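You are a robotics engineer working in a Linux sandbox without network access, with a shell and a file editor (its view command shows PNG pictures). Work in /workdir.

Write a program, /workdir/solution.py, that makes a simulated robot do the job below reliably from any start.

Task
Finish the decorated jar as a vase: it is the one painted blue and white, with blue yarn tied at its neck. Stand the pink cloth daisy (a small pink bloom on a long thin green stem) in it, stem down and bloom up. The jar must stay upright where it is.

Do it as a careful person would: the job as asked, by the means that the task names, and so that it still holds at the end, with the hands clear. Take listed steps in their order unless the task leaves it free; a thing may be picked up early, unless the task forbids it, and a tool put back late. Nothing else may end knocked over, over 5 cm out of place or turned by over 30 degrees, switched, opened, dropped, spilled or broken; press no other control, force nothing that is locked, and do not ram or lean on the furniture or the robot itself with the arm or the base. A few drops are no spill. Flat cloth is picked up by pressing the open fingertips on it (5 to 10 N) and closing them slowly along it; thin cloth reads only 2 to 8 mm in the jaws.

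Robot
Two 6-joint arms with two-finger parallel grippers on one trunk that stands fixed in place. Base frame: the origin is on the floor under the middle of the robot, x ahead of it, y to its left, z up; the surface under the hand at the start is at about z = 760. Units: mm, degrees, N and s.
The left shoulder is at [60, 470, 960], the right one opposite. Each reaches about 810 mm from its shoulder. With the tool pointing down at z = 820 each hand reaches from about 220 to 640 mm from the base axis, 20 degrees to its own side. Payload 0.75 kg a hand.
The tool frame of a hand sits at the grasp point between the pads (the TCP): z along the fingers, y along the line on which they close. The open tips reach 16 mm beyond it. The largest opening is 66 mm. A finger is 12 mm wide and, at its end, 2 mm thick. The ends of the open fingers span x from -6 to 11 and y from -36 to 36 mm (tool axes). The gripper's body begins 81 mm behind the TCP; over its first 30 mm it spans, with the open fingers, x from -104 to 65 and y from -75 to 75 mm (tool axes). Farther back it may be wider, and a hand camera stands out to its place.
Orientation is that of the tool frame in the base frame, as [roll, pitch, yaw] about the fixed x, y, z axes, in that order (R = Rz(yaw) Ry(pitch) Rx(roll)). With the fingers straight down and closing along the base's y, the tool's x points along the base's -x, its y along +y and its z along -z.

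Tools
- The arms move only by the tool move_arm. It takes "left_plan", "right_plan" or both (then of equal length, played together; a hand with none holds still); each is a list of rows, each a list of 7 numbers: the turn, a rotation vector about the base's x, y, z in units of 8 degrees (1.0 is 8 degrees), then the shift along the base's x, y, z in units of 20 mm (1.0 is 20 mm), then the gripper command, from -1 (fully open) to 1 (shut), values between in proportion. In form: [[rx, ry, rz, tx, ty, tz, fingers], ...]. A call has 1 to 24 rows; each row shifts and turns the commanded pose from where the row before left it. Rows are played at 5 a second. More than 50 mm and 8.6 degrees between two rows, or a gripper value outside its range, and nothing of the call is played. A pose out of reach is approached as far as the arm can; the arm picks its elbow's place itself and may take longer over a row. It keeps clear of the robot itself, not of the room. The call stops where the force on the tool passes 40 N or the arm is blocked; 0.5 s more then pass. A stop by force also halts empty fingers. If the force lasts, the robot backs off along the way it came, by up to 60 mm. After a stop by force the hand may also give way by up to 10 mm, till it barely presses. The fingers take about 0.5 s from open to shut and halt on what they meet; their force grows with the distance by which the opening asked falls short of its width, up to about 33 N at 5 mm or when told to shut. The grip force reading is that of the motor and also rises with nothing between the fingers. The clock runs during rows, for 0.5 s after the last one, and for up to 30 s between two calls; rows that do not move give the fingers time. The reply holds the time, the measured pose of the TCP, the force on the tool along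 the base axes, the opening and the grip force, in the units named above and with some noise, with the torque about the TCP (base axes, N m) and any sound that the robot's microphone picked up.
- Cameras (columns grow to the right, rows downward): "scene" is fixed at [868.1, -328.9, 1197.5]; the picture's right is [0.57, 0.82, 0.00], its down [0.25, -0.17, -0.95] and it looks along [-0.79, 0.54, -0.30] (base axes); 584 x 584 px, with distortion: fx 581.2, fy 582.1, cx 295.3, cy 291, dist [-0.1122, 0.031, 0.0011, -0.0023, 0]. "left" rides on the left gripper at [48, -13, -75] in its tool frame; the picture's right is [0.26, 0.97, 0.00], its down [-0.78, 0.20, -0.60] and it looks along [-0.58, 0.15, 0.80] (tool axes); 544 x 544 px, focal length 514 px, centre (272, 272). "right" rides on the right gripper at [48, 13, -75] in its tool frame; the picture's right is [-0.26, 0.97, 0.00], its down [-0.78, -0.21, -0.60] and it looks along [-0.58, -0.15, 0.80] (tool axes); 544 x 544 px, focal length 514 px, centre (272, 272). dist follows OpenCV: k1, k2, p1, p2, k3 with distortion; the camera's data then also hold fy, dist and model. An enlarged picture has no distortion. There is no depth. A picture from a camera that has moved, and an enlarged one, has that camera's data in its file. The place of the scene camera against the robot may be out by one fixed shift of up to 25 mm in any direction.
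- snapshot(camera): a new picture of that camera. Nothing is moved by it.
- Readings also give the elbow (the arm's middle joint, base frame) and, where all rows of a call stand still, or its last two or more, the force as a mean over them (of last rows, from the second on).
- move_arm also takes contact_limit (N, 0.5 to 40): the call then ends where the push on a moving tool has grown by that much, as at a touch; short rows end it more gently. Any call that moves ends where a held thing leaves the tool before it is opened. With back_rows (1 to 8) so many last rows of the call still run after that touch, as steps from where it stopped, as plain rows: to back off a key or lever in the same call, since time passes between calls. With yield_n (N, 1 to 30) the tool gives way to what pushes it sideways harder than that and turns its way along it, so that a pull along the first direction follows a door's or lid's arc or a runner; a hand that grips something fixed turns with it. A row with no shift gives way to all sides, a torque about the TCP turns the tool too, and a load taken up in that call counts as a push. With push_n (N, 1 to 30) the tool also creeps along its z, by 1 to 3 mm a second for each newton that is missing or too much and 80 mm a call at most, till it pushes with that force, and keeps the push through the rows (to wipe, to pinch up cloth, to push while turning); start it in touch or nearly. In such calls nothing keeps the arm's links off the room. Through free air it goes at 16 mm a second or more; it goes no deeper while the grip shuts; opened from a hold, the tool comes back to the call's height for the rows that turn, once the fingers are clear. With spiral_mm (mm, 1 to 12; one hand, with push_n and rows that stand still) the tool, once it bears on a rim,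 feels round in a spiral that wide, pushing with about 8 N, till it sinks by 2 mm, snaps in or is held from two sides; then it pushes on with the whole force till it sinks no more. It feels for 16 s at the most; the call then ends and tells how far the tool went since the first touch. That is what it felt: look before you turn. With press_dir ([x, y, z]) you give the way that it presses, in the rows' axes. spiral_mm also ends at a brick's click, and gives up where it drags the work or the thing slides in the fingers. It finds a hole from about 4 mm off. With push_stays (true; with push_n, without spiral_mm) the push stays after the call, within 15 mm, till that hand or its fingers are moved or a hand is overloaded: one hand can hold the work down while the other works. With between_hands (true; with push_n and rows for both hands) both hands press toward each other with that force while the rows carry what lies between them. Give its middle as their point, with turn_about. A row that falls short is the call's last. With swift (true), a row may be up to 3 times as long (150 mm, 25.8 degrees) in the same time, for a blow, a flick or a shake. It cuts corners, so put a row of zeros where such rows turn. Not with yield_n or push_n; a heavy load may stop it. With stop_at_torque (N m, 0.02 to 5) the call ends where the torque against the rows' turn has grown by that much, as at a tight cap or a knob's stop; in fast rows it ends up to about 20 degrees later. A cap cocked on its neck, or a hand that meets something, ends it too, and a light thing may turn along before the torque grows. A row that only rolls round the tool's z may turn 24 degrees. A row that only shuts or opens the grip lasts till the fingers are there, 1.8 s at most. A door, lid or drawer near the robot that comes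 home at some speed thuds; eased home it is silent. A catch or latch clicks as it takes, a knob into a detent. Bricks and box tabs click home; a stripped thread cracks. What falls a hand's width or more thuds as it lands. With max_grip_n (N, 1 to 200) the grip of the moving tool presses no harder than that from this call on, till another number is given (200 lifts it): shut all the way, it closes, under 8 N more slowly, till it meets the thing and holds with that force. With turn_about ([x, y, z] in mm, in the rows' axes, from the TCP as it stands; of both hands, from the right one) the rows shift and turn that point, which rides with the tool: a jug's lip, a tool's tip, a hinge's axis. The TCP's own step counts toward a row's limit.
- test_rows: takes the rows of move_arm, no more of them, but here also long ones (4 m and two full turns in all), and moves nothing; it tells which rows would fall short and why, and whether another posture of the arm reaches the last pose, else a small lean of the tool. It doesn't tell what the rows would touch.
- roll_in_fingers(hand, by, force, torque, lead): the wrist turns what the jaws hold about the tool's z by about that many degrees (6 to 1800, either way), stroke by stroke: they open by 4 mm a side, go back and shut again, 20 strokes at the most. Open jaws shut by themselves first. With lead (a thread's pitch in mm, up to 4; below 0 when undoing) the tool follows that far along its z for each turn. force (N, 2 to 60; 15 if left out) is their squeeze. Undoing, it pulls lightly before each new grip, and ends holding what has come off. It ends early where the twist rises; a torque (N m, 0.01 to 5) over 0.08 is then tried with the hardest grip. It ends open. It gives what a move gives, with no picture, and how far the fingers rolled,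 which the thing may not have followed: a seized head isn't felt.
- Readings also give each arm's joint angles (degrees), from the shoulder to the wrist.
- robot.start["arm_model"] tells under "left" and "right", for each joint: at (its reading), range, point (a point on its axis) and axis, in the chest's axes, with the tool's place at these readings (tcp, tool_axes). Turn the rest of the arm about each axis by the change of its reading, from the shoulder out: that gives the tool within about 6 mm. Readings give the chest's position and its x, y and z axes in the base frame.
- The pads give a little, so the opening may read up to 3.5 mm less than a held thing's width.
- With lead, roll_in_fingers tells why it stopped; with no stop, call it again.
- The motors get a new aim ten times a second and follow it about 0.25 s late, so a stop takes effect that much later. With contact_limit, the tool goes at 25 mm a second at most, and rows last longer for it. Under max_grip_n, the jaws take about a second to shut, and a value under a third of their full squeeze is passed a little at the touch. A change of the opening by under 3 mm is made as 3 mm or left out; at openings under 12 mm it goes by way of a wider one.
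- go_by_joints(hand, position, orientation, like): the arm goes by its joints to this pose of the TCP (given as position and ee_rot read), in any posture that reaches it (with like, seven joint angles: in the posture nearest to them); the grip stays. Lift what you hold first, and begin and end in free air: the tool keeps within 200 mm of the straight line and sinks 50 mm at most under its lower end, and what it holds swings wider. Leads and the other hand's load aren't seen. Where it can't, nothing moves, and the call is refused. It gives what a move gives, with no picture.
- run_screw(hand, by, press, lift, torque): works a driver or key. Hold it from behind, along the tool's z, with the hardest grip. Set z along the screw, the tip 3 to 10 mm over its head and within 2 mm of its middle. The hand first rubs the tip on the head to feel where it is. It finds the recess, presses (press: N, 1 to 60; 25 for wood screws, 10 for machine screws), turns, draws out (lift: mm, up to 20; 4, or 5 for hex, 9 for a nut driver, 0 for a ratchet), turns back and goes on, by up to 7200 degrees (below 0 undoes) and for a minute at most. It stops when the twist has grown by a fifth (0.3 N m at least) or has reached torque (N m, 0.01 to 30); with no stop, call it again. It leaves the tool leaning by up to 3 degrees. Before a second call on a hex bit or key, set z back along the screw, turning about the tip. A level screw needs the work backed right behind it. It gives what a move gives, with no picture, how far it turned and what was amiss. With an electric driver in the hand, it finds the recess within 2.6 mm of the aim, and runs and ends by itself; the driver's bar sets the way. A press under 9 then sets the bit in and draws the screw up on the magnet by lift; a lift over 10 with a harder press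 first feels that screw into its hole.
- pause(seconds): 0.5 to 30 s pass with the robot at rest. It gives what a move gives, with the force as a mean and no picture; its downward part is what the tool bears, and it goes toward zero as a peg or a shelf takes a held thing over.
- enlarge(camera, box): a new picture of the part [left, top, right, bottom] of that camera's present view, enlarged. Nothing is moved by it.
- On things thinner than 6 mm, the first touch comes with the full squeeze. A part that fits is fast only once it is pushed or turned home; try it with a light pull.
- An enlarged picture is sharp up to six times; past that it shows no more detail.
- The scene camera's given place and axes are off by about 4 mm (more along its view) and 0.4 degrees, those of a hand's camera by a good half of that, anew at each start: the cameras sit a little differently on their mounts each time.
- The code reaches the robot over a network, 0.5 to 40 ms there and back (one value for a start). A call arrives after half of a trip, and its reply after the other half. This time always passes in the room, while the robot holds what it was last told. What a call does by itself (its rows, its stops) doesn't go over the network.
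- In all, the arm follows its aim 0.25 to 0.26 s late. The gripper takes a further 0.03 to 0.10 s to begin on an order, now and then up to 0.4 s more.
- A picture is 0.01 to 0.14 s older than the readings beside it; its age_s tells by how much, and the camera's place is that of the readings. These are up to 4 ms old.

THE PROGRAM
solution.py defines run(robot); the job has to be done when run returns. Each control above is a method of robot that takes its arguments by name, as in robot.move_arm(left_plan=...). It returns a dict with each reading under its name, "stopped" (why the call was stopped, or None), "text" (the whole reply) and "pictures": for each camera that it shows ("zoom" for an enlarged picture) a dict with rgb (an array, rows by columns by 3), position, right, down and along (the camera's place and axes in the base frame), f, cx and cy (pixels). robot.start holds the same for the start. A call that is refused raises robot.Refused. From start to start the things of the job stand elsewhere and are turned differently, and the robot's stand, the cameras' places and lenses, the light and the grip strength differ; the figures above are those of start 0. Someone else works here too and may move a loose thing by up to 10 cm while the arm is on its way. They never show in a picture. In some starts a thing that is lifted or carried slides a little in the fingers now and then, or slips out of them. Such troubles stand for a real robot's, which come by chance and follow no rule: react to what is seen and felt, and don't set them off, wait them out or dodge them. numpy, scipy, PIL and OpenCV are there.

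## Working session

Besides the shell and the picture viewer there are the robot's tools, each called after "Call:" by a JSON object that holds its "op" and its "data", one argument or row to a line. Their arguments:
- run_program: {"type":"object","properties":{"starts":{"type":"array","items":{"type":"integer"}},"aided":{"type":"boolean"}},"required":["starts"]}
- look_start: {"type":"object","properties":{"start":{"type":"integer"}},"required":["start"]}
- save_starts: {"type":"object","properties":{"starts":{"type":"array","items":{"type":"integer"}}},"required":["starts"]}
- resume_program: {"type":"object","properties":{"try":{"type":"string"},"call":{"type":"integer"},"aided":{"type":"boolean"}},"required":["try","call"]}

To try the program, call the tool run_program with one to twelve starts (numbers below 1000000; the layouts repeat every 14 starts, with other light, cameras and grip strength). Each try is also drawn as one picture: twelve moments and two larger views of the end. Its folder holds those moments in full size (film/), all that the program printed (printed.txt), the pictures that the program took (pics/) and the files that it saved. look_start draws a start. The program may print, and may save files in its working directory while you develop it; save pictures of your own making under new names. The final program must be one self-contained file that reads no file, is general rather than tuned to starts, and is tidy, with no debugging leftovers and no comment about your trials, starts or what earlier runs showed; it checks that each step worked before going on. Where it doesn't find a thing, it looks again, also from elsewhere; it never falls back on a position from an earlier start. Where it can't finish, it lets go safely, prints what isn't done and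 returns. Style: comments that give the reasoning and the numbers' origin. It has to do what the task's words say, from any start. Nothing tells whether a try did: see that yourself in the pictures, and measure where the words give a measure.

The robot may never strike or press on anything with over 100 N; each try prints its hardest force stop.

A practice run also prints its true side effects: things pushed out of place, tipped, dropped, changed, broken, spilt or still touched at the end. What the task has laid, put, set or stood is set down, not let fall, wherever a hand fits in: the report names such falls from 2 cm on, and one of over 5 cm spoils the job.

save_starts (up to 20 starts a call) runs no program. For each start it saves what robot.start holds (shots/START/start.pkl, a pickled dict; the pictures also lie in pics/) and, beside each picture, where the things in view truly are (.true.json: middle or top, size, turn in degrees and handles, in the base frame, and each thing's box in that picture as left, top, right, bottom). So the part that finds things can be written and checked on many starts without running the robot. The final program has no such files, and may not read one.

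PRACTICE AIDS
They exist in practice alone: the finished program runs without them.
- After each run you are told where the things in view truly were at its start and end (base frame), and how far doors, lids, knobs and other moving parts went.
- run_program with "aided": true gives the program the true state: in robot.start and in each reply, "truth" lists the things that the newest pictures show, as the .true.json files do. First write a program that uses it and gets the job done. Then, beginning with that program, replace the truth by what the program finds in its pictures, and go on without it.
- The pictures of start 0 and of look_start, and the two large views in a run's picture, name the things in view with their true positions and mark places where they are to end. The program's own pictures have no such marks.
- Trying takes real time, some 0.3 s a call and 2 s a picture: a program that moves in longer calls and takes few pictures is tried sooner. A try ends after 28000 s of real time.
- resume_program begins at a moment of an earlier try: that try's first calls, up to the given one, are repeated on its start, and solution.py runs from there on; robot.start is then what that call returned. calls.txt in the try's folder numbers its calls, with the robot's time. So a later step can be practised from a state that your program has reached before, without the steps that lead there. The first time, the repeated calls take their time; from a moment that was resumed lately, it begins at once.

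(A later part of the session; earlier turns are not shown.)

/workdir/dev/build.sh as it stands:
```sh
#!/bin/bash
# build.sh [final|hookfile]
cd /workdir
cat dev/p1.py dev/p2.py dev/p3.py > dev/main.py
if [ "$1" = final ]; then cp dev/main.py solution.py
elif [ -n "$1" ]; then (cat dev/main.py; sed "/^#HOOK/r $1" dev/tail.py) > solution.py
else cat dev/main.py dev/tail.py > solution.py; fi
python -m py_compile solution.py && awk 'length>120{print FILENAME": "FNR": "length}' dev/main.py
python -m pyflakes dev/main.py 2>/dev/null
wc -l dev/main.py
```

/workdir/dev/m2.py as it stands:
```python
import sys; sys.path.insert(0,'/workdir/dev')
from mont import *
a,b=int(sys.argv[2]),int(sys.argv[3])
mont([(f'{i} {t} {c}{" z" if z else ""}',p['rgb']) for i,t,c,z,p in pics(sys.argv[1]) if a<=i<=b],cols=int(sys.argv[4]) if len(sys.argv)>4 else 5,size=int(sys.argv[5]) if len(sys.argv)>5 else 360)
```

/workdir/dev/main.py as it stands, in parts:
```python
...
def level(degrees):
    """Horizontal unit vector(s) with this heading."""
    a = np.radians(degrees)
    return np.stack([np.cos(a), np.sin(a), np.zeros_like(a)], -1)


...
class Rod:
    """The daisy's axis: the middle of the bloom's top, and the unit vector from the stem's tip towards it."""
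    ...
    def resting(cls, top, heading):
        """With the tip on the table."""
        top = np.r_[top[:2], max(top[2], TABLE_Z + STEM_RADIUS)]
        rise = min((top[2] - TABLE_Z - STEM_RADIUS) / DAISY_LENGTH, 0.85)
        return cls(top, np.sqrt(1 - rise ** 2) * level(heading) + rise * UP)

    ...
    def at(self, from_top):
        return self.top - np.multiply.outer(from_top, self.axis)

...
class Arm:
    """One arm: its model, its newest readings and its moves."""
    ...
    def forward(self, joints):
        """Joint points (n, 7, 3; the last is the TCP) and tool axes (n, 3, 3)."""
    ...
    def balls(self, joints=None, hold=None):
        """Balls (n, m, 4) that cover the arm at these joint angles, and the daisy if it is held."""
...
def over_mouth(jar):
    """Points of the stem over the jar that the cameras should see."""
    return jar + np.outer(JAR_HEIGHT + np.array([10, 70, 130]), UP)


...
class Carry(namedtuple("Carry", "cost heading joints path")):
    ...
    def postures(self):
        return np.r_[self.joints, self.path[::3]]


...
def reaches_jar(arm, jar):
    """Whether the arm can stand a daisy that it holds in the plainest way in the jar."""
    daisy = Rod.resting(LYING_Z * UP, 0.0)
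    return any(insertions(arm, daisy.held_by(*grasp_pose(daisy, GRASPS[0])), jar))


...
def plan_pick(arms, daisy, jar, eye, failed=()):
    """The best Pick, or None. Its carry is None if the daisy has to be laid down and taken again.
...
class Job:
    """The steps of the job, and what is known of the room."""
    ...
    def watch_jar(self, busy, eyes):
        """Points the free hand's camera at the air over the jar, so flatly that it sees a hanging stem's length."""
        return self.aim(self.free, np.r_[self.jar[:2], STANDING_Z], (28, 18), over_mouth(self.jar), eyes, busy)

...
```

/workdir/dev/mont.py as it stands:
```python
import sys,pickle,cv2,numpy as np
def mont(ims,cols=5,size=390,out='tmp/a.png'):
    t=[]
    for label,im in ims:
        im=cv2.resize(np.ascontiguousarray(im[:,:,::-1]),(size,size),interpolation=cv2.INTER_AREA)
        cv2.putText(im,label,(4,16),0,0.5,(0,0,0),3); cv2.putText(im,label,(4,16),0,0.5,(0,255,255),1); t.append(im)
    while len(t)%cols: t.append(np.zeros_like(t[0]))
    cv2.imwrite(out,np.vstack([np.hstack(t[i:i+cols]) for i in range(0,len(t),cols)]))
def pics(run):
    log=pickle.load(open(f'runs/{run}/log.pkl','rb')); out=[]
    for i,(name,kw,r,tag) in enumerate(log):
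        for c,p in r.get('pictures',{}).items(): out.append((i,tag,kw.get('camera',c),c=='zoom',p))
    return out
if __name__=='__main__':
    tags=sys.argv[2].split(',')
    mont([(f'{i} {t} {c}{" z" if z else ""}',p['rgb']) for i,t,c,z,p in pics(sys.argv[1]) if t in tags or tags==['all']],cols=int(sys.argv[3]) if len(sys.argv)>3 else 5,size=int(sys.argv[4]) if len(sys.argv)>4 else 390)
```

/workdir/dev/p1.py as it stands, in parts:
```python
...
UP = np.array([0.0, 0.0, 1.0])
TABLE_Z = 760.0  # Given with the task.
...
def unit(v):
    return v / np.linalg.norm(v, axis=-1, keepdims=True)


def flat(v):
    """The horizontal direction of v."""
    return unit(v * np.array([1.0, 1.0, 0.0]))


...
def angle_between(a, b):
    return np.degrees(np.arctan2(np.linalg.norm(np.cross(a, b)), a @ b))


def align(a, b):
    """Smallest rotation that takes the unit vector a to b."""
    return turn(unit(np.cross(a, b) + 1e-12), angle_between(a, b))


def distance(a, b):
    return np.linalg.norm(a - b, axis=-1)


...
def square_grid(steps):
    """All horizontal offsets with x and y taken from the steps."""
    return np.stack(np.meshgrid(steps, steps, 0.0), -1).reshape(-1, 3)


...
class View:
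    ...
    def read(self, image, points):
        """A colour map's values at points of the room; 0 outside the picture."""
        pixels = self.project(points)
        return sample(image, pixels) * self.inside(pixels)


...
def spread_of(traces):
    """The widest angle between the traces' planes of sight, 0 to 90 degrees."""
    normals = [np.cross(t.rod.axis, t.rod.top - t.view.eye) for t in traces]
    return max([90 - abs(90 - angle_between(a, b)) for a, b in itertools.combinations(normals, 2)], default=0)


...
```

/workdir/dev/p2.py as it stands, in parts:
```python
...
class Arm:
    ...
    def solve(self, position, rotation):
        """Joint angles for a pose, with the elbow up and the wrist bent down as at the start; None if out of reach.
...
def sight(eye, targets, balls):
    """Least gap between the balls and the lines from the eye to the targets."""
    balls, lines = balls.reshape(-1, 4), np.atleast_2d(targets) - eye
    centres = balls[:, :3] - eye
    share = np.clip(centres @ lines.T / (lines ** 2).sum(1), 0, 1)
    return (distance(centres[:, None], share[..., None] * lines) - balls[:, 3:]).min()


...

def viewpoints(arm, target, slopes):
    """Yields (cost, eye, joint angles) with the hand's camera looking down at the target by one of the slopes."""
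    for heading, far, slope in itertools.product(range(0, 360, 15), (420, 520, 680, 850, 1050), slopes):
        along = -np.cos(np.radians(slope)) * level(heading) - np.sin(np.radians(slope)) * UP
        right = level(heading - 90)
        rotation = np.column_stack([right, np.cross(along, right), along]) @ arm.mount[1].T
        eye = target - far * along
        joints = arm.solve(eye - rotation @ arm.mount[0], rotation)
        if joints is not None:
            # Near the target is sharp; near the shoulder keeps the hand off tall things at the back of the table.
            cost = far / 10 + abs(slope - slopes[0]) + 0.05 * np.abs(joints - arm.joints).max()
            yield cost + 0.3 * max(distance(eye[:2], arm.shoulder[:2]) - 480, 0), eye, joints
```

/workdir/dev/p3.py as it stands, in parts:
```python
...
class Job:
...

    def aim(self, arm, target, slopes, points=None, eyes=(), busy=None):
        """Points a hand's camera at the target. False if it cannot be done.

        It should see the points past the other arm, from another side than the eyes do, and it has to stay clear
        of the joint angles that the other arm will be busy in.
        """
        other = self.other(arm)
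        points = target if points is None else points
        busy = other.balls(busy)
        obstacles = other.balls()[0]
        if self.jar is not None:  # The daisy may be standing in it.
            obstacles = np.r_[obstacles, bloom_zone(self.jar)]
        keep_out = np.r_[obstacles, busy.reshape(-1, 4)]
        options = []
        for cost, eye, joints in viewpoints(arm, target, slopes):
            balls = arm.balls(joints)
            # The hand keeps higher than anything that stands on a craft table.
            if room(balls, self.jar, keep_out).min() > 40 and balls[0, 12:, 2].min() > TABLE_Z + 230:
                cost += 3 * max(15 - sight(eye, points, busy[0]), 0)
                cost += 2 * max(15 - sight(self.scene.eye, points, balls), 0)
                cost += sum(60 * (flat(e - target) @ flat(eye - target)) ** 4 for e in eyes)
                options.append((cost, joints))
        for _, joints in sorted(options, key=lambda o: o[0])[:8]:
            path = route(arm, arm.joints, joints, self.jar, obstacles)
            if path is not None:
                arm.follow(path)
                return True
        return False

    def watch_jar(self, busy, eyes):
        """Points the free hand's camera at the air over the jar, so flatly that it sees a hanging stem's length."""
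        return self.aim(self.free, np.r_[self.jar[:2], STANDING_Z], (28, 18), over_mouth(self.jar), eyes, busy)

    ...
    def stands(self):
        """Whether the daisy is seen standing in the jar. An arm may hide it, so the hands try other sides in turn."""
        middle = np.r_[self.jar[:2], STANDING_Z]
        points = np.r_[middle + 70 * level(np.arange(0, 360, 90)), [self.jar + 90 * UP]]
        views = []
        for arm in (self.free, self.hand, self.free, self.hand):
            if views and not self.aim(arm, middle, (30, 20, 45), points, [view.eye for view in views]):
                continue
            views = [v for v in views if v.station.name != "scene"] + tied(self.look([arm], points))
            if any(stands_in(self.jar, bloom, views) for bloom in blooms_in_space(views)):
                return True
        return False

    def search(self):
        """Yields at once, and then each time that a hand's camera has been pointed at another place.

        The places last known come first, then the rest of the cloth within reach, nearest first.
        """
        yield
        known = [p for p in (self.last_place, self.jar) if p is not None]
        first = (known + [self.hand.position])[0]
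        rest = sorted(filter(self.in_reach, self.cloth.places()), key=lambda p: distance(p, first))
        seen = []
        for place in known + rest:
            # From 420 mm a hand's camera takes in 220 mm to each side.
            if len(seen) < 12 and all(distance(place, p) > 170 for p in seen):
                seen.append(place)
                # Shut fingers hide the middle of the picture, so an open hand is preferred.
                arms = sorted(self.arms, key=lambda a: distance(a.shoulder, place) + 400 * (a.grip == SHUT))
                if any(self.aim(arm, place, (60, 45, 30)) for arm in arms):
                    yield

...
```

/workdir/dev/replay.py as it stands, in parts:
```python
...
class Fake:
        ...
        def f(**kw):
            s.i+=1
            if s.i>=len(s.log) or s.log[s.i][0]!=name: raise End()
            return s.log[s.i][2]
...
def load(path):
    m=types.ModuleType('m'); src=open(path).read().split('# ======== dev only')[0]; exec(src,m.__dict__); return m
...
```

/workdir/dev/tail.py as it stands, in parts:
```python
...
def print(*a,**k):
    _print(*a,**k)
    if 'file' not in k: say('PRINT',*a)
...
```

Call:
{"op": "run_program", "data": {
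  "starts": [58,44,49,50,54,55],
  "aided": true
}}

```text
start 58: the program ran to its end; ended at 89 s after 91 calls; force stops 0; side effects: none; picture: runs/013_start58/film.png
truly, at the start (base frame, mm): cloth daisy middle [216.0, -702.0, 781.0], turned -162.0 degrees; leaf-patterned jar middle [34.0, -927.0, 827.0], turned 44.0 degrees
truly, at the end (base frame, mm): cloth daisy middle [31.0, -932.0, 867.0], turned -178.0 degrees; leaf-patterned jar middle [34.0, -927.0, 827.0], turned 44.0 degrees
truly, parts that move: banding wheel head turns from 0 (shut) to 360 (open) degrees: -0 at the start, -0 to -0 on the way, -0 at the end
HOOK stands_in true in call 1 ['s', 'l']
HOOK stands_in true in call 1 ['l', 's', 'r']
HOOK stands_in true in call 1 ['l', 's', 'r']
HOOK stands_in true in call 1 ['l', 's', 'r']
HOOK stands_in true in call 1 ['l', 'r', 's', 'r']
HOOK stands_in true in call 1 ['l', 'r', 's', 'r']
HOOK stands_in true in call 1 ['l', 'r', 's', 'r']
HOOK stands_in true in call 1 ['l', 'r', 's', 'r']
HOOK stands_in true in call 1 ['l', 'r', 's', 'r']
HOOK stands_in true in call 1 ['l', 'r', 's', 'r']
HOOK stands_in true in call 2 ['s', 'l']
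The daisy stands in the jar.
cpu 16

start 44: the program ran to its end; ended at 141 s after 137 calls; force stops 0; side effects: none; picture: runs/013_start44/film.png
truly, at the start (base frame, mm): cloth daisy middle [216.0, -702.0, 781.0], turned -162.0 degrees; leaf-patterned jar middle [34.0, -927.0, 827.0], turned 44.0 degrees
truly, at the end (base frame, mm): cloth daisy middle [36.0, -758.0, 768.0], turned -55.0 degrees; leaf-patterned jar middle [34.0, -927.0, 827.0], turned 44.0 degrees; length of yarn middle [26.0, -1088.0, 767.0]; banding wheel head middle [420.0, -1030.0, 814.0], turned to -0.0 degrees (shut 0.0, open 360.0); banding wheel middle [420.0, -1030.0, 781.0], turned 180.0 degrees
truly, parts that move: banding wheel head turns from 0 (shut) to 360 (open) degrees: -0 at the start, -0 to -0 on the way, -0 at the end
Trouble: the held stem and the jar were not seen from two sides
Trouble: the held stem and the jar were not seen from two sides
Trouble: the held stem and the jar were not seen from two sides
Trouble: the held stem and the jar were not seen from two sides
Trouble: the held stem and the jar were not seen from two sides
Not done: the daisy was not seen standing in the jar.
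cpu 15

start 49: the program ran to its end; ended at 88 s after 96 calls; force stops 0; side effects: none; picture: runs/013_start49/film.png
truly, at the start (base frame, mm): cloth daisy middle [419.0, 75.0, 781.0], turned 98.0 degrees; leaf-patterned jar middle [443.0, -114.0, 827.0], turned 1.0 degrees; length of yarn middle [327.0, -226.0, 767.0]
truly, at the end (base frame, mm): cloth daisy middle [441.0, -116.0, 869.0], turned -23.0 degrees; leaf-patterned jar middle [443.0, -114.0, 827.0], turned 1.0 degrees; length of yarn middle [327.0, -226.0, 767.0]
truly, parts that move: banding wheel head turns from 0 (shut) to 360 (open) degrees: -0 at the start, -0 to -0 on the way, -0 at the end
HOOK stands_in true in call 1 ['s', 'r']
HOOK stands_in true in call 1 ['s', 'r']
HOOK stands_in true in call 1 ['s', 'r']
HOOK stands_in true in call 1 ['r', 's', 'l']
HOOK stands_in true in call 1 ['r', 's', 'l']
HOOK stands_in true in call 1 ['r', 's', 'l']
HOOK stands_in true in call 1 ['r', 's', 'l']
HOOK stands_in true in call 1 ['r', 's', 'l']
HOOK stands_in true in call 1 ['r', 'l', 's', 'r']
HOOK stands_in true in call 1 ['r', 'l', 's', 'r']
HOOK stands_in true in call 1 ['r', 'l', 's', 'r']
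HOOK stands_in true in call 1 ['r', 'l', 's', 'r']
HOOK stands_in true in call 1 ['r', 'l', 's', 'r']
HOOK stands_in true in call 1 ['r', 'l', 's', 'r']
HOOK stands_in true in call 1 ['r', 'l', 's', 'r']
HOOK stands_in true in call 1 ['r', 'l', 's', 'r']
HOOK stands_in true in call 1 ['r', 'l', 'r', 's', 'l']
HOOK stands_in true in call 1 ['r', 'l', 'r', 's', 'l']
HOOK stands_in true in call 1 ['r', 'l', 'r', 's', 'l']
HOOK stands_in true in call 1 ['r', 'l', 'r', 's', 'l']
HOOK stands_in true in call 1 ['r', 'l', 'r', 's', 'l']
HOOK stands_in true in call 1 ['r', 'l', 'r', 's', 'l']
HOOK stands_in true in call 1 ['r', 'l', 'r', 's', 'l']
HOOK stands_in true in call 1 ['r', 'l', 'r', 's', 'l']
HOOK stands_in true in call 1 ['r', 'l', 'r', 's', 'l']
HOOK stands_in true in call 1 ['r', 'l', 'r', 's', 'l']
HOOK stands_in true in call 1 ['r', 'l', 'r', 's', 'l']
HOOK stands_in true in call 2 ['s', 'r']
The daisy stands in the jar.
cpu 13

start 50: the program ran to its end; ended at 88 s after 109 calls; force stops 0; side effects: none; picture: runs/013_start50/film.png
truly, at the start (base frame, mm): cloth daisy middle [459.0, 78.0, 781.0], turned 7.0 degrees; leaf-patterned jar middle [489.0, -51.0, 827.0], turned 152.0 degrees
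truly, at the end (base frame, mm): cloth daisy middle [490.0, -51.0, 869.0], turned -22.0 degrees; leaf-patterned jar middle [489.0, -51.0, 827.0], turned 152.0 degrees
truly, parts that move: banding wheel head turns from 0 (shut) to 360 (open) degrees: -0 at the start, -0 to -0 on the way, -0 at the end
HOOK stands_in true in call 1 ['s', 'r']
HOOK stands_in true in call 1 ['s', 'r']
HOOK stands_in true in call 1 ['s', 'r']
HOOK stands_in true in call 1 ['r', 's', 'l']
HOOK stands_in true in call 1 ['r', 's', 'l']
HOOK stands_in true in call 1 ['r', 's', 'l']
HOOK stands_in true in call 1 ['r', 's', 'l']
HOOK stands_in true in call 1 ['r', 'l', 's', 'r']
HOOK stands_in true in call 1 ['r', 'l', 's', 'r']
HOOK stands_in true in call 1 ['r', 'l', 's', 'r']
HOOK stands_in true in call 1 ['r', 'l', 's', 'r']
HOOK stands_in true in call 1 ['r', 'l', 's', 'r']
HOOK stands_in true in call 1 ['r', 'l', 's', 'r']
HOOK stands_in true in call 1 ['r', 'l', 's', 'r']
HOOK stands_in true in call 1 ['r', 'l', 'r', 's', 'l']
HOOK stands_in true in call 1 ['r', 'l', 'r', 's', 'l']
HOOK stands_in true in call 1 ['r', 'l', 'r', 's', 'l']
HOOK stands_in true in call 1 ['r', 'l', 'r', 's', 'l']
HOOK stands_in true in call 1 ['r', 'l', 'r', 's', 'l']
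HOOK stands_in true in call 1 ['r', 'l', 'r', 's', 'l']
HOOK stands_in true in call 1 ['r', 'l', 'r', 's', 'l']
HOOK stands_in true in call 1 ['r', 'l', 'r', 's', 'l']
HOOK stands_in true in call 1 ['r', 'l', 'r', 's', 'l']
HOOK stands_in true in call 1 ['r', 'l', 'r', 's', 'l']
HOOK stands_in true in call 1 ['r', 'l', 'r', 's', 'l']
HOOK stands_in true in call 2 ['s', 'r']
The daisy stands in the jar.
cpu 16

start 54: the program ran to its end; ended at 102 s after 113 calls; force stops 0; side effects: none; picture: runs/013_start54/film.png
truly, at the start (base frame, mm): cloth daisy middle [361.0, 141.0, 775.0], turned -168.0 degrees; leaf-patterned jar middle [468.0, -87.0, 827.0], turned -109.0 degrees; length of yarn middle [401.0, 55.0, 732.0]
truly, at the end (base frame, mm): cloth daisy middle [465.0, -88.0, 868.0], turned -81.0 degrees; leaf-patterned jar middle [468.0, -87.0, 827.0], turned -109.0 degrees; length of yarn middle [401.0, 55.0, 732.0]
truly, parts that move: banding wheel head turns from 0 (shut) to 360 (open) degrees: -0 at the start, -0 to -0 on the way, -0 at the end
HOOK stands_in true in call 1 ['s', 'r']
HOOK stands_in true in call 1 ['r', 's', 'l']
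HOOK stands_in true in call 1 ['r', 's', 'l']
HOOK stands_in true in call 1 ['r', 's', 'l']
HOOK stands_in true in call 1 ['r', 'l', 's', 'r']
HOOK stands_in true in call 1 ['r', 'l', 's', 'r']
HOOK stands_in true in call 1 ['r', 'l', 's', 'r']
HOOK stands_in true in call 1 ['r', 'l', 's', 'r']
HOOK stands_in true in call 1 ['r', 'l', 's', 'r']
HOOK stands_in true in call 1 ['r', 'l', 's', 'r']
HOOK stands_in true in call 1 ['r', 'l', 'r', 's', 'l']
HOOK stands_in true in call 1 ['r', 'l', 'r', 's', 'l']
HOOK stands_in true in call 1 ['r', 'l', 'r', 's', 'l']
HOOK stands_in true in call 1 ['r', 'l', 'r', 's', 'l']
HOOK stands_in true in call 1 ['r', 'l', 'r', 's', 'l']
HOOK stands_in true in call 1 ['r', 'l', 'r', 's', 'l']
HOOK stands_in true in call 1 ['r', 'l', 'r', 's', 'l']
HOOK stands_in true in call 1 ['r', 'l', 'r', 's', 'l']
HOOK stands_in true in call 1 ['r', 'l', 'r', 's', 'l']
HOOK stands_in true in call 1 ['r', 'l', 'r', 's', 'l']
HOOK stands_in true in call 2 ['s', 'r']
The daisy stands in the jar.
cpu 13

start 55: the program ran to its end; ended at 101 s after 108 calls; force stops 0; side effects: none; picture: runs/013_start55/film.png
truly, at the start (base frame, mm): cloth daisy middle [427.0, -12.0, 781.0], turned 146.0 degrees; leaf-patterned jar middle [479.0, -318.0, 827.0], turned 106.0 degrees; banding wheel head middle [630.0, 120.0, 814.0], turned to -0.0 degrees (shut 0.0, open 360.0)
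truly, at the end (base frame, mm): cloth daisy middle [482.0, -316.0, 869.0], turned 106.0 degrees; leaf-patterned jar middle [479.0, -318.0, 827.0], turned 106.0 degrees; banding wheel head middle [630.0, 120.0, 814.0], turned to -0.0 degrees (shut 0.0, open 360.0)
truly, parts that move: banding wheel head turns from 0 (shut) to 360 (open) degrees: -0 at the start, -0 to -0 on the way, -0 at the end
HOOK stands_in true in call 1 ['s', 'l']
HOOK stands_in true in call 1 ['l', 's', 'r']
HOOK stands_in true in call 1 ['l', 's', 'r']
HOOK stands_in true in call 1 ['l', 's', 'r']
HOOK stands_in true in call 1 ['l', 'r', 's', 'l']
HOOK stands_in true in call 1 ['l', 'r', 's', 'l']
HOOK stands_in true in call 1 ['l', 'r', 's', 'l']
HOOK stands_in true in call 1 ['l', 'r', 's', 'l']
HOOK stands_in true in call 1 ['l', 'r', 's', 'l']
HOOK stands_in true in call 1 ['l', 'r', 'l', 's', 'r']
HOOK stands_in true in call 1 ['l', 'r', 'l', 's', 'r']
HOOK stands_in true in call 1 ['l', 'r', 'l', 's', 'r']
HOOK stands_in true in call 1 ['l', 'r', 'l', 's', 'r']
HOOK stands_in true in call 1 ['l', 'r', 'l', 's', 'r']
HOOK stands_in true in call 1 ['l', 'r', 'l', 's', 'r']
HOOK stands_in true in call 1 ['l', 'r', 'l', 's', 'r']
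HOOK stands_in true in call 1 ['l', 'r', 'l', 's', 'r']
HOOK stands_in true in call 1 ['l', 'r', 'l', 's', 'r']
HOOK stands_in true in call 2 ['s', 'l']
The daisy stands in the jar.
cpu 16
```

```bash
cd /workdir && cat runs/013_start44/say.txt | cut -c1-220 | sed -n 1,75p; python dev/m2.py 013_start44 36 62 5 360
```

```text
[4 2s] look [('s', 0, ([0., 0., 0., 0., 0., 0.])), ('l', 0, ([0., 0., 0., 0., 0., 0.])), ('r', 0, ([0., 0., 0., 0., 0., 0.]))] jar [  12.7 -965.   760. ] 
[5 2s]     bloom 0.71 slid -0.9 
[5 2s]    resting scene 169 [[ 117.6 -724.2  779.4]  [ 321.2 -657.6  761.6]] 
[5 2s] spot [[ 117.6 -724.2  779.4]  [ 321.2 -657.6  761.6]] 
[5 2s] plan (35, 'right', (32, -1, 15, 0), 190) cpu 0.3 
[5 2s] aim left False [  0.  -19.2  90.8   0.1 108.9   0.2] 
[6 5s] park left 
[13 15s] look [('s', 152, ([-0. , -0.5, -0.2, -6.7,  5. , -1.9])), ('l', 0, ([0., 0., 0., 0., 0., 0.])), ('r', 54, ([ 4.2,  0.4, -2. ,  3.1,  1. , -1.4]))] jar [  26.  -931.7  760. ] 
[13 15s]     traces ['r'] [('r', 52, 68)] spread 0 
[13 15s]     traces ['s'] [('s', 173, 189)] spread 0 
[13 15s]     bloom 0.73 slid 10.2 
[13 15s]   lying moved [-16.2 -18.5  -0.5] height [16.2  1.2] 
[14 18s]     settle left [ 0.5 -0.2  0.6] calls 1 
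[18 20s] look [('s', 299, ([-0.1, -0.6, -0.2, -5.4,  6.3,  0.1])), ('r', 115, ([ 2.9, -0.6, -2. ,  2.4,  0.2, -2.2]))] jar [  24.2 -936.2  760. ] 
[18 20s]     traces ['r'] [('r', 42, 53)] spread 0 
[18 20s]     traces ['s'] [('s', 180, 189)] spread 0 
[18 20s]     bloom 0.69 slid 4.6 
[18 20s]   lying moved [-0.6 -1.7  0.7] height [16.9  0.9] 
[20 23s]     settle left [ 0.5 -0.4  0.4] calls 2 
[24 24s] look [('s', 299, ([-0.1, -0.6, -0.2, -5.5,  6.7,  0.2])), ('r', 102, ([ 2.8, -0.8, -2.1,  1.4, -0.1, -2.4]))] jar None 
[24 24s]     traces ['r'] [('r', 42, 44)] spread 0 
[24 24s]     traces ['s'] [('s', 181, 189)] spread 0 
[24 24s]     bloom 0.64 slid 5.8 
[24 24s]   lying moved [0.4 2.1 1.2] height [18.2  0.7] 
[27 27s]     settle left [-0.9 -0.6  0.7] calls 3 
[28 29s] fingers 0.4 gap 19.9 at [ 127.3 -731.8  802.7] 
[30 31s]     settle left [-0.3 -1.4  0.3] calls 2 
[31 34s] fingers 1.0 gap 1.5 at [ 126.3 -732.   785.9] 
[36 38s] look [('s', 358, ([-0.1, -0.6, -0.1, -5.5,  7. , -0. ])), ('r', 59, ([ 2.5, -0.7, -2. , -0.6,  1. , -0.8]))] jar [  24.2 -936.2  760. ] 
[36 38s]     bloom 0.0 slid 0.0 
[36 38s] holds True gap 1.5 calls 0 
[39 39s] look [('s', 358, ([-0.1, -0.6, -0.1, -5.5,  7. , -0. ])), ('l', 0, ([0., 0., 0., 0., 0., 0.]))] jar [  25.4 -936.3  760. ] 
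[39 39s] aim left False [ -0.1 -10.6  94.   -0.1  96.8   0.1] 
[40 45s] holds True gap 1.5 calls 0 
[44 46s] look [('s', 358, ([-0.1, -0.6, -0.1, -5.5,  7. , -0. ])), ('l', 0, ([0., 0., 0., 0., 0., 0.]))] jar [  24.5 -935.2  760. ] 
[44 46s]     traces ['s'] [('s', 131, 160)] spread 0 
[44 46s] aim left False [ -0.1 -10.6  94.   -0.1  96.8   0.1] 
[44 46s] PRINT Trouble: the held stem and the jar were not seen from two sides 
[44 46s] holds True gap 1.5 calls 0 
[47 47s] look [('s', 358, ([-0.1, -0.6, -0.1, -5.5,  7. , -0. ])), ('l', 0, ([0., 0., 0., 0., 0., 0.]))] jar [  24.6 -935.9  760. ] 
[47 47s] aim left False [ -0.1 -10.6  94.   -0.1  96.8   0.1] 
[48 50s] holds True gap 1.5 calls 0 
[52 51s] look [('s', 358, ([-0.1, -0.6, -0.1, -5.5,  7. , -0. ])), ('l', 0, ([0., 0., 0., 0., 0., 0.]))] jar [  24.4 -935.4  760. ] 
[52 51s]     traces ['s'] [('s', 119, 160)] spread 0 
[52 51s] aim left False [ -0.1 -10.6  94.   -0.1  96.8   0.1] 
[52 51s] PRINT Trouble: the held stem and the jar were not seen from two sides 
[52 51s] holds True gap 1.5 calls 0 
[55 52s] look [('s', 358, ([-0.1, -0.6, -0.1, -5.5,  7. , -0. ])), ('l', 0, ([0., 0., 0., 0., 0., 0.]))] jar [  24.6 -935.8  760. ] 
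[55 52s] aim left False [ -0.1 -10.6  94.   -0.1  96.8   0.1] 
[56 58s] holds True gap 1.5 calls 0 
[60 59s] look [('s', 358, ([-0.1, -0.6, -0.1, -5.5,  7. , -0. ])), ('l', 0, ([0., 0., 0., 0., 0., 0.]))] jar [  24.8 -935.   760. ] 
[60 59s]     traces ['s'] [('s', 160, 160)] spread 0 
[60 59s] aim left False [ -0.1 -10.5  94.   -0.1  96.8   0.1] 
[60 59s] PRINT Trouble: the held stem and the jar were not seen from two sides 
[60 59s] holds True gap 1.5 calls 0 
[63 60s] look [('s', 358, ([-0.1, -0.6, -0.1, -5.5,  7. , -0. ])), ('l', 0, ([0., 0., 0., 0., 0., 0.]))] jar [  24.6 -935.9  760. ] 
[63 60s] plan (39, 'right', (32, -1, -5, 0), 210) cpu 0.3 
[68 72s] look [('s', 449, ([-0.1, -0.6, -0.1, -5.9,  7.3, -0.5])), ('r', 110, ([ 3. , -0.9, -1.9, -0.2, -2.6, -0.5]))] jar [  25.9 -936.   760. ] 
[68 72s] holds True gap 1.5 calls 0 
[70 76s]     settle left [-0.5  0.6 -0.6] calls 2 
[72 79s] fingers -0.3 gap 42.6 at [ 129.1 -848.   786.3] 
[73 81s] PUT DOWN 
[77 82s] look [('s', 567, ([-0.1, -0.5, -0.1, -6.3,  7.1, -1.4])), ('l', 0, ([0., 0., 0., 0., 0., 0.])), ('r', 208, ([ 2.8, -0.4, -1.9,  0.7, -1.9, -1.3]))] jar [  25.3 -936.   760. ] 
[78 82s]     bloom 0.61 slid 1.5 
[78 82s]    resting scene 140 [[ 100.4 -833.3  779.6]  [ 313.5 -856.3  761.8]] 
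[78 82s]     bloom 0.66 slid 4.7 
[78 82s]    resting right 37 [[  99.5 -834.1  779.9]  [ 313.6 -841.7  762.1]] 
[78 82s] spot [[ 100.4 -833.3  779.6]  [ 313.5 -856.3  761.8]] 
[78 82s] plan (24, 'right', (32, -1, 5, 0), 200) cpu 0.2 
[78 82s] aim left False [ -0.1 -10.5  94.   -0.1  96.8   0.1] 
[79 84s] park left 
[85 87s] look [('s', 675, ([-0.1, -0.5, -0.1, -6.9,  7.6, -1.9])), ('l', 0, ([0., 0., 0., 0., 0., 0.])), ('r', 205, ([ 2.5,  0.4, -2.3, -1.8, -2.1, -1.3]))] jar [  23.2 -937.2  760. ] 
[85 87s]     traces ['r'] [('r', 44, 63)] spread 0 
[85 87s]     traces ['s'] [('s', 140, 189)] spread 0 
[85 87s]     bloom 0.62 slid 0.4 
```

View /workdir/tmp/a.png

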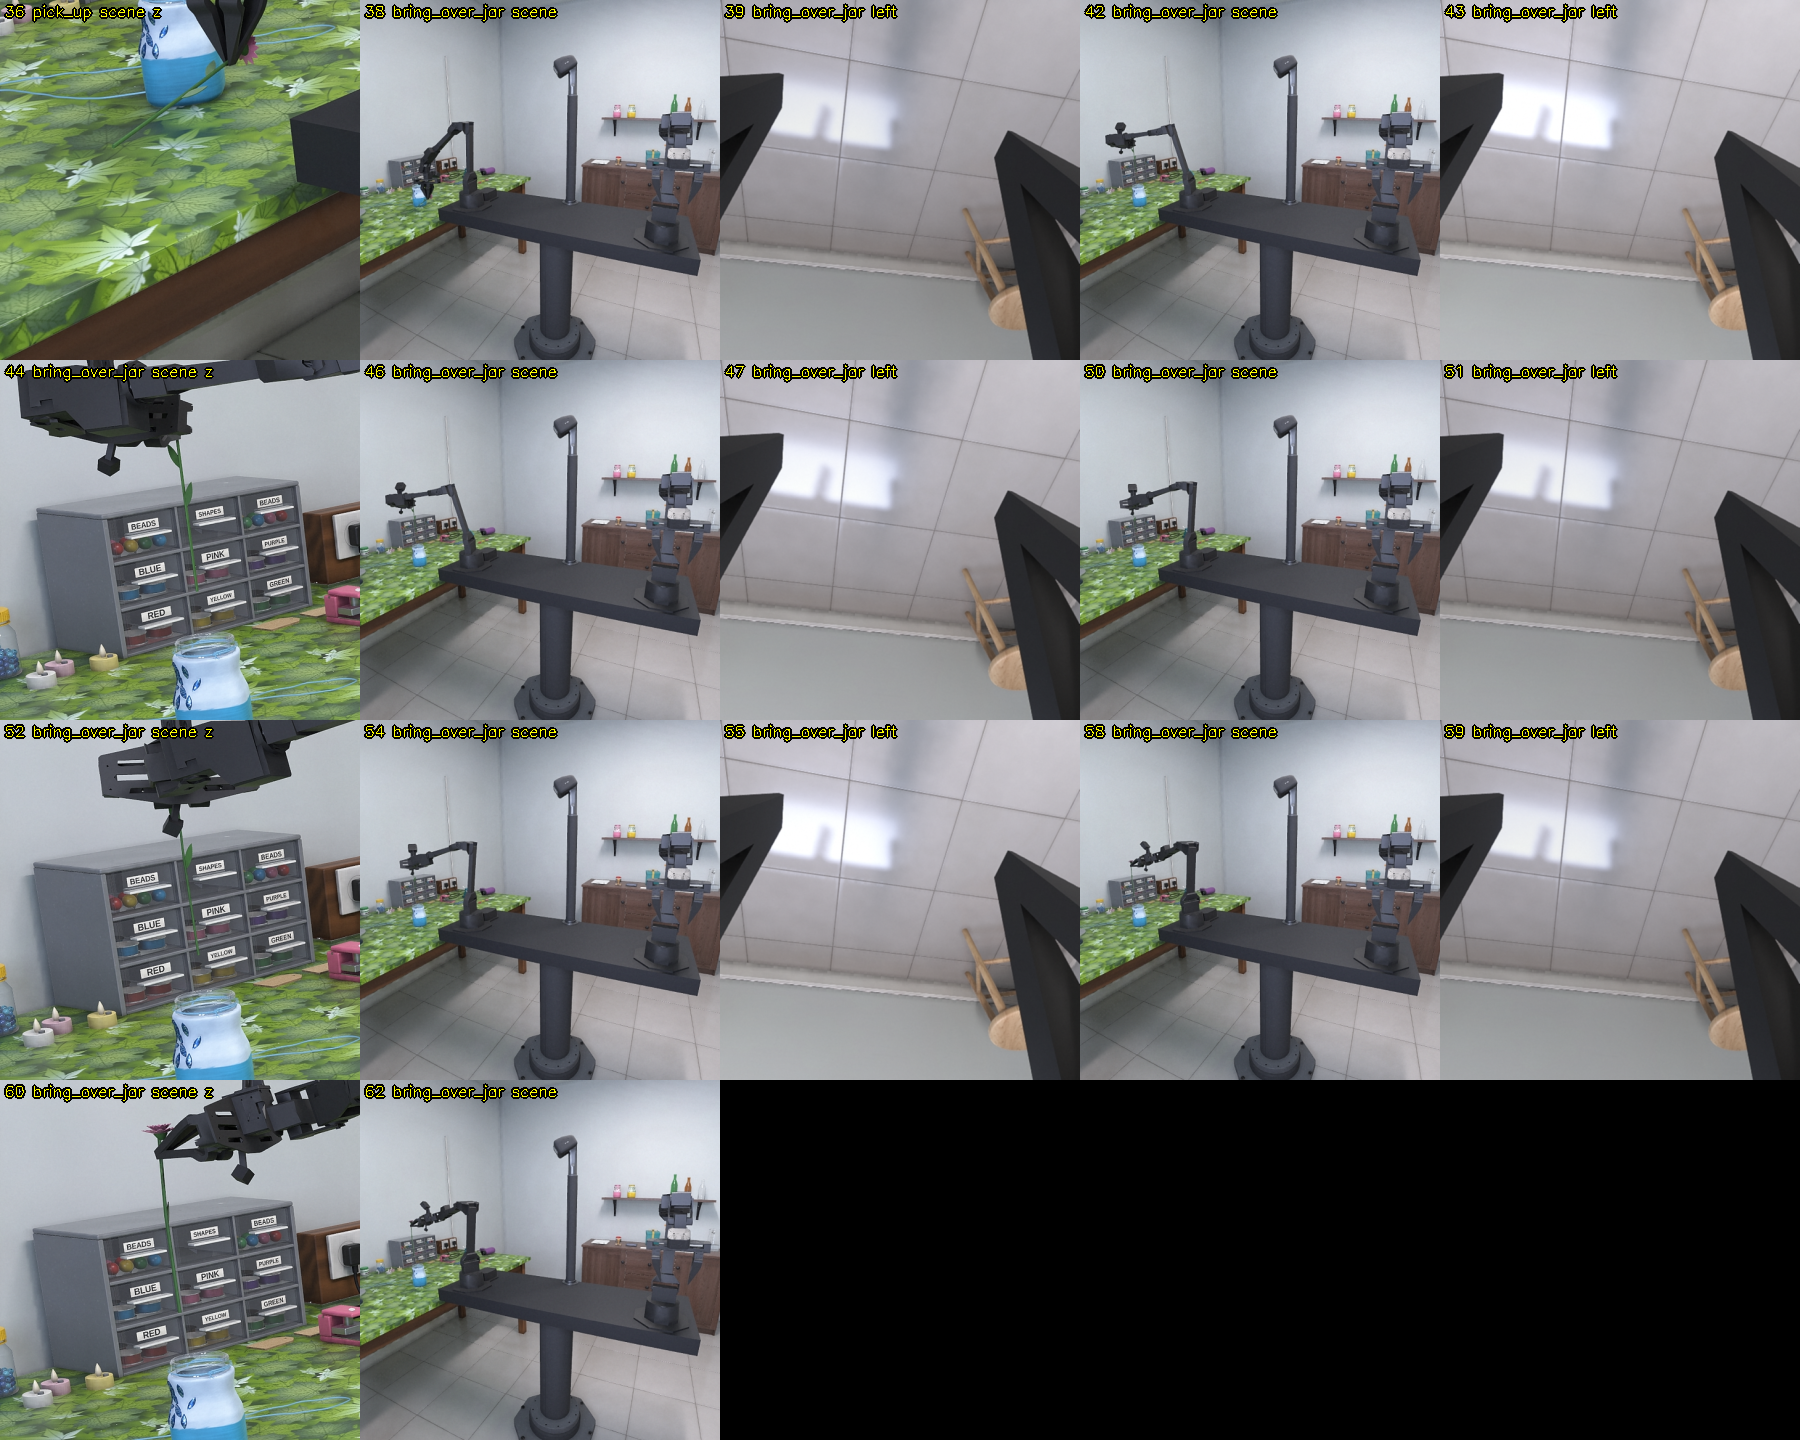

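```bash
cd /workdir && python - <<'E'
def sub(path, old, new):
    s=open(path).read(); assert s.count(old)==1,(path,old,s.count(old)); open(path,'w').write(s.replace(old,new))
s=open('dev/p2.py').read()
a=s.index('def viewpoints(')
s=s[:a]+'''def viewpoints(arm, target, slope):
    """Yields (cost, eye, joint angles) for places all round the shoulder, with the hand's camera on the target.

    Best is to look down by this slope from 400 mm: nearer, the picture would not hold the whole of a daisy.
    """
    for offset, height in itertools.product(square_grid(np.arange(-600, 601, 100.0)), (300, 380, 460, 540)):
        eye = np.r_[(arm.shoulder + offset)[:2], TABLE_Z + height]
        far, along = distance(eye, target), unit(target - eye)
        right = unit(np.cross(UP, along) + 1e-9)
        rotation = np.column_stack([right, np.cross(along, right), along]) @ arm.mount[1].T
        joints = arm.solve(eye - rotation @ arm.mount[0], rotation) if far > 400 else None
        if joints is not None:
            # Near the shoulder keeps the hand off tall things at the back of the table.
            cost = far / 10 + abs(angle_between(along, UP) - 90 - slope) + 0.05 * np.abs(joints - arm.joints).max()
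            yield cost + 0.3 * max(np.linalg.norm(offset) - 480, 0), eye, joints


'''
open('dev/p2.py','w').write(s)
sub('dev/p1.py','''def align(a, b):''','''def acute(a, b):
    """The angle between two lines, 0 to 90 degrees."""
    return 90 - abs(90 - angle_between(a, b))


def align(a, b):''')
sub('dev/p1.py','''    """The widest angle between the traces' planes of sight, 0 to 90 degrees."""''','''    """The widest angle between the traces' planes of sight."""''')
sub('dev/p1.py','''max([90 - abs(90 - angle_between(a, b)) for a, b in''','''max([acute(a, b) for a, b in''')
sub('dev/p3.py','def aim(self, arm, target, slopes,','def aim(self, arm, target, slope,')
sub('dev/p3.py','in viewpoints(arm, target, slopes)','in viewpoints(arm, target, slope)')
sub('dev/p3.py','sum(60 * (flat(e - target) @ flat(eye - target)) ** 4 for e in eyes)','sum(max(75 - acute(flat(e - target), flat(eye - target)), 0) ** 2 / 40 for e in eyes)')
sub('dev/p3.py','(28, 18), over_mouth','28, over_mouth')
sub('dev/p3.py','middle, (30, 20, 45), points','middle, 30, points')
sub('dev/p3.py','place, (60, 45, 30))','place, 60)')
E
dev/build.sh; ls shots | wc -l; ls shots | head -80 | tr '\n' ' '; ls shots/2 shots/2/pics; cat shots/2/pics/*scene*.true.json | head -40
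```

```text
1429 dev/main.py
20
0 1 10 11 12 13 14 15 16 17 18 19 2 3 4 5 6 7 8 9 shots/2:
pics
start.pkl

shots/2/pics:
000_left.json
000_left.png
000_left.true.json
000_right.json
000_right.png
000_right.true.json
000_scene.json
000_scene.png
000_scene.true.json
{"time_s": 0.0, "things": [{"name": "cloth daisy", "centre": [216.0, -702.0, 781.0], "size": [215.0, 42.0, 43.0], "yaw": -162.0, "tilt": 0, "foot_top_z": [759.0, 802.0], "box": [222, 380, 321, 416]}, {"name": "leaf-patterned jar", "centre": [34.0, -927.0, 827.0], "size": [81.0, 81.0, 135.0], "yaw": 44.0, "tilt": 0, "foot_top_z": [760.0, 895.0], "box": [101, 354, 150, 434]}]}
```

```bash
cd /workdir && cat > dev/e_view.py <<'E'
import sys,pickle,time,numpy as np
sys.path.insert(0,'/workdir/dev')
from replay import *
m=load('dev/main.py'); rng=np.random.default_rng(int(sys.argv[1]) if len(sys.argv)>1 else 0)
st=pickle.load(open('shots/2/start.pkl','rb'))
class R: start=st
job=m.Job(R())
def follow(arm,path):
    arm.joints=path[-1]; c,r=arm.forward(path[-1]); arm.position,arm.rotation=c[0,6],r[0]
m.Arm.follow=follow
j0=[a.joints.copy() for a in job.arms]
n=0
while n<60:
    for a,j in zip(job.arms,j0): follow(a,[j])
    side=rng.random()<0.7
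    if side: jar=np.array([rng.uniform(-100,350),rng.choice([-1,1])*rng.uniform(720,1020),760])
    else: jar=np.array([rng.uniform(300,650),rng.uniform(-600,600),760])
    arm=min(job.arms,key=lambda a:m.distance(a.shoulder,jar))
    if not m.reaches_jar(arm,jar): continue
    top=jar+m.level(rng.uniform(0,360))*rng.uniform(120,280)+19.5*m.UP
    daisy=m.Rod.resting(top,rng.uniform(0,360))
    if m.distance(daisy.at(np.linspace(0,215,8)),jar).min()<70: continue
    h=rng.uniform(-100,100); eye=np.r_[(m.level(h)*rng.uniform(800,1300))[:2],rng.uniform(1150,1600)]
    if side and rng.random()<0.5: eye[1]=-np.sign(jar[1])*abs(eye[1])
    job.scene.given=(eye,job.scene.given[1]); job.scene.station.pivot=eye
    job.jar=jar
    plan=m.plan_pick(job.arms,daisy,jar,eye)
    if not plan or not plan.carry: continue
    n+=1; job.hand=plan.arm; t=time.time()
    ok=job.watch_jar(plan.carry.postures(),[eye]); f=job.free
    e=f.position+f.rotation@f.mount[0]
    b=plan.arm.balls(plan.carry.joints[0])
    print('side' if side else 'front',jar[:2],'scene',eye,ok,'eye',e,'far',round(m.distance(e,jar)),'spread',round(m.acute(m.flat(e-jar),m.flat(eye-jar))),'gap',round(m.sight(e,m.over_mouth(jar),b)),'scenegap',round(m.sight(eye,m.over_mouth(jar),np.r_[b[0],f.balls()[0]])),round(time.time()-t,1))
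E
python dev/e_view.py
```

```text
side [  21.4 -725. ] scene [ 745.9  769.7 1570.8] True eye [-140.   169.8 1300. ] far 1057 spread 36 gap 22 scenegap 48 0.2
side [ 285.8 -730.1] scene [ 939.9  137.  1340.2] True eye [  60.   -30.2 1140. ] far 828 spread 55 gap 92 scenegap 105 0.2
side [224.7 877.6] scene [  54.5 -977.4 1407.2] True eye [ 460.1 -170.2 1139.9] far 1139 spread 18 gap 109 scenegap 78 0.2
side [  51.3 -765.1] scene [   7.1 1002.3 1239.3] True eye [ 359.9   69.8 1140. ] far 968 spread 22 gap 58 scenegap -22 0.2
side [ 34.4 779.9] scene [1137.4  550.4 1348.2] True eye [ -40.    29.8 1140. ] far 844 spread 84 gap 14 scenegap 36 0.2
side [ 91.4 906.1] scene [ 652.2  821.3 1388.2] True eye [ 260.1  -70.2 1220. ] far 1092 spread 72 gap 32 scenegap 16 0.2
front [352.1 567.2] scene [ 713.9 -965.7 1565.6] True eye [ -40.    29.8 1140. ] far 766 spread 49 gap 92 scenegap 92 0.2
side [142.5 852.8] scene [ 750.2 -316.5 1473.6] True eye [  60.   -70.2 1220. ] far 1035 spread 33 gap 17 scenegap 100 0.2
side [ 93.6 888.7] scene [ 496.7 -704.8 1279.7] True eye [-340.1 -270.2 1220. ] far 1320 spread 35 gap 55 scenegap 101 0.2
side [264.4 888.1] scene [1156.8  546.8 1316.2] True eye [ 160.   -70.2 1220. ] far 1068 spread 75 gap 95 scenegap 106 0.2
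front [608.5  12.8] scene [  554.1 -1109.4  1515.6] True eye [ 260.  -170.2 1140. ] far 547 spread 60 gap 69 scenegap 91 0.1
side [331.3 944.5] scene [ 959.3 -647.4 1225.2] True eye [  60.    29.8 1140. ] far 1027 spread 38 gap 31 scenegap 46 0.2
front [496.5  94. ] scene [  174.9 -1279.1  1407.1] True eye [ 160.   -70.2 1140. ] far 533 spread 51 gap 107 scenegap 115 0.1
side [ 247.7 1013.5] scene [ 739.7  508.4 1410. ] True eye [  60.    29.8 1140. ] far 1071 spread 55 gap 54 scenegap 88 0.2
front [325.3  -0. ] scene [   52.3 -1161.8  1189.5] True eye [ -39.9   69.8 1140. ] far 532 spread 88 gap 102 scenegap 51 0.1
side [ -26.4 -922.1] scene [1194.4   31.2 1191.7] True eye [ -40.    69.8 1220. ] far 1093 spread 53 gap 65 scenegap 60 0.2
front [330.4 250.1] scene [ 465.6  785.  1313. ] True eye [ -40.   -70.2 1220. ] far 672 spread 35 gap 43 scenegap 98 0.2
side [ 143.6 -753.8] scene [ 292.   819.  1466.7] True eye [-340.   269.7 1220. ] far 1222 spread 31 gap 14 scenegap 55 0.3
front [ 545.5 -247.3] scene [ 777.4 -309.8 1364.3] True eye [ 459.9  169.8 1140. ] far 571 spread 63 gap 102 scenegap 25 0.2
side [  90.7 -756.8] scene [ 201.6 1072.9 1168.1] True eye [-340.   269.7 1220. ] far 1205 spread 26 gap 29 scenegap 12 0.3
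side [271.7 879.6] scene [ 408.3 -908.3 1488.9] True eye [  60.    29.8 1140. ] far 955 spread 18 gap 34 scenegap 58 0.2
side [-21.1 922.4] scene [ 525.8 -915.9 1160.8] True eye [-340.  -270.2 1220. ] far 1317 spread 32 gap 97 scenegap 14 0.3
front [576.2  68.2] scene [ 852.7  784.1 1440.7] True eye [ 160.   -70.2 1220. ] far 636 spread 50 gap 38 scenegap 82 0.2
side [ 222.2 -990.3] scene [ 992.9  303.5 1265.3] True eye [ -40.    69.8 1220. ] far 1185 spread 45 gap 21 scenegap 102 0.2
side [  161.  -1012.7] scene [ 697.9 -944.5 1439.7] True eye [ 259.9   69.8 1220. ] far 1180 spread 78 gap 57 scenegap 17 0.2
side [  58.7 -875.9] scene [  15.3  881.2 1533.4] True eye [ 359.9   69.8 1140. ] far 1063 spread 19 gap 54 scenegap -6 0.2
side [110.1 924.2] scene [ 156.1 1201.3 1230.6] True eye [ 360.1  -70.2 1139.9] far 1093 spread 24 gap 101 scenegap 81 0.2
side [ 91.6 839. ] scene [-150.7 -949.6 1595.8] True eye [ 360.1  -70.2 1139.9] far 1021 spread 24 gap 60 scenegap -5 0.2
side [141.2 921.6] scene [1057.5 -327.5 1462.3] True eye [-140.  -170.2 1300. ] far 1250 spread 51 gap 18 scenegap 56 0.2
front [482.  -44.6] scene [ 696.3  566.7 1587.3] True eye [  60.   -70.1 1140. ] far 568 spread 67 gap 43 scenegap 57 0.2
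side [ 139. -866.] scene [ 903.5  822.8 1455. ] True eye [  60.    69.8 1220. ] far 1046 spread 29 gap 16 scenegap 104 0.2
side [ 153.5 1001. ] scene [ 158.   808.8 1239.2] True eye [-340.1 -270.2 1220. ] far 1439 spread 23 gap 44 scenegap 15 0.3
side [-69.7 966.4] scene [ 962.8 -507.7 1387.5] True eye [ -40.   -70.2 1220. ] far 1134 spread 33 gap 23 scenegap 65 0.2
side [204.1 887.5] scene [ 807.6 -503.4 1395.6] True eye [  60.    29.8 1060. ] far 920 spread 33 gap 17 scenegap 62 0.2
side [   72.3 -1015.7] scene [ 327.9 1227.8 1267.8] True eye [-340.   269.7 1220. ] far 1426 spread 24 gap 53 scenegap 42 0.2
side [ -17.8 1011.5] scene [1214.7  -64.3 1443.6] True eye [ -40.   -70.2 1220. ] far 1176 spread 50 gap 68 scenegap 42 0.2
front [453.9 328.3] scene [ 842.3  223.8 1156.2] True eye [ 260.   -70.2 1140. ] far 584 spread 79 gap 35 scenegap 99 0.1
side [ 243.  -817.2] scene [ 693.5  998.  1266.8] True eye [ -40.   -30.2 1140. ] far 919 spread 34 gap 23 scenegap 102 0.2
side [  26.4 -890.5] scene [ 714.6  572.5 1442.8] True eye [ -40.   -30.2 1140. ] far 943 spread 30 gap 34 scenegap 71 0.2
side [140.4 769.7] scene [ 904.3  -84.8 1310.2] True eye [  60.    29.8 1140. ] far 836 spread 48 gap 16 scenegap 69 0.3
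front [460.9 306.1] scene [ 194.4  912.4 1152.8] True eye [ 160.   -70.2 1220. ] far 666 spread 62 gap 20 scenegap 102 0.2
side [ 70.3 848.1] scene [ 514.8 -703.7 1487. ] True eye [-140.  -170.2 1300. ] far 1172 spread 28 gap 36 scenegap 54 0.2
side [311.8 802.1] scene [ 724.  -914.1 1386.8] True eye [ -40.    29.8 1140. ] far 930 spread 38 gap 26 scenegap 42 0.2
side [240.4 755.1] scene [  278.2 -1065.1  1505.3] True eye [ -40.    29.8 1140. ] far 866 spread 22 gap 21 scenegap 49 0.2
front [ 326.4 -588.7] scene [   88.9 -1187.3  1363.9] True eye [  60.   -30.2 1140. ] far 726 spread 47 gap 54 scenegap 102 0.2
side [  64.7 -834.3] scene [ -44.  1028.5 1577.6] True eye [ 359.9   69.8 1140. ] far 1024 spread 21 gap 58 scenegap -13 0.2
side [ -87.5 -786.1] scene [ 733.8  901.9 1364.2] True eye [-340.   269.7 1220. ] far 1179 spread 39 gap 100 scenegap -12 0.3
side [231.7 978.1] scene [ 590.9 -839.7 1533.3] True eye [-340.1 -270.2 1140. ] far 1425 spread 36 gap 28 scenegap 46 0.4
side [  240.2 -1014.8] scene [ 723.1  689.7 1374.6] True eye [ -40.    69.8 1220. ] far 1211 spread 30 gap 21 scenegap 96 0.2
front [369.9  73.9] scene [ 432.3  970.  1580.4] True eye [  60.1  269.8 1140. ] far 528 spread 62 gap 69 scenegap 69 0.1
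front [619.2 530.8] scene [ 859.6  369.3 1323.3] True eye [ 360.   -70.2 1140. ] far 757 spread 79 gap 19 scenegap 47 0.2
side [ 243.  -976.3] scene [ 547.1  875.6 1478.9] True eye [  60.   -30.2 1060. ] far 1009 spread 20 gap 14 scenegap 67 0.4
front [446.9 585.2] scene [ 756.9 -774.4 1440.7] True eye [  60.    29.8 1140. ] far 776 spread 48 gap 102 scenegap 102 0.2
side [-84.5 965.2] scene [ 753.9 -916.  1490.8] True eye [-340.  -270.2 1220. ] far 1343 spread 36 gap 30 scenegap 45 0.2
side [236.4 860.9] scene [ 714.2 -509.6 1596.3] True eye [ -40.   -70.2 1220. ] far 1075 spread 36 gap 28 scenegap 96 0.2
side [ 174.5 -724.2] scene [-167.7 1253.8 1257.8] True eye [ 359.9   69.8 1140. ] far 900 spread 23 gap 106 scenegap 24 0.2
side [  84.2 -851.7] scene [ 550.8 1002.6 1491.5] True eye [-140.   169.8 1300. ] far 1177 spread 27 gap 29 scenegap 55 0.2
side [  47.1 -915.9] scene [-117.2  978.5 1300.4] True eye [ 359.9   69.8 1140. ] far 1102 spread 23 gap 78 scenegap 12 0.2
front [453.4 459.7] scene [ 479.1 1014.7 1245.5] True eye [  60.    29.8 1140. ] far 696 spread 40 gap 40 scenegap 102 0.2
side [ 153.9 -950. ] scene [ 813.4 -124.2 1514.3] True eye [ 159.9   69.8 1220. ] far 1119 spread 38 gap 46 scenegap 23 0.2
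```

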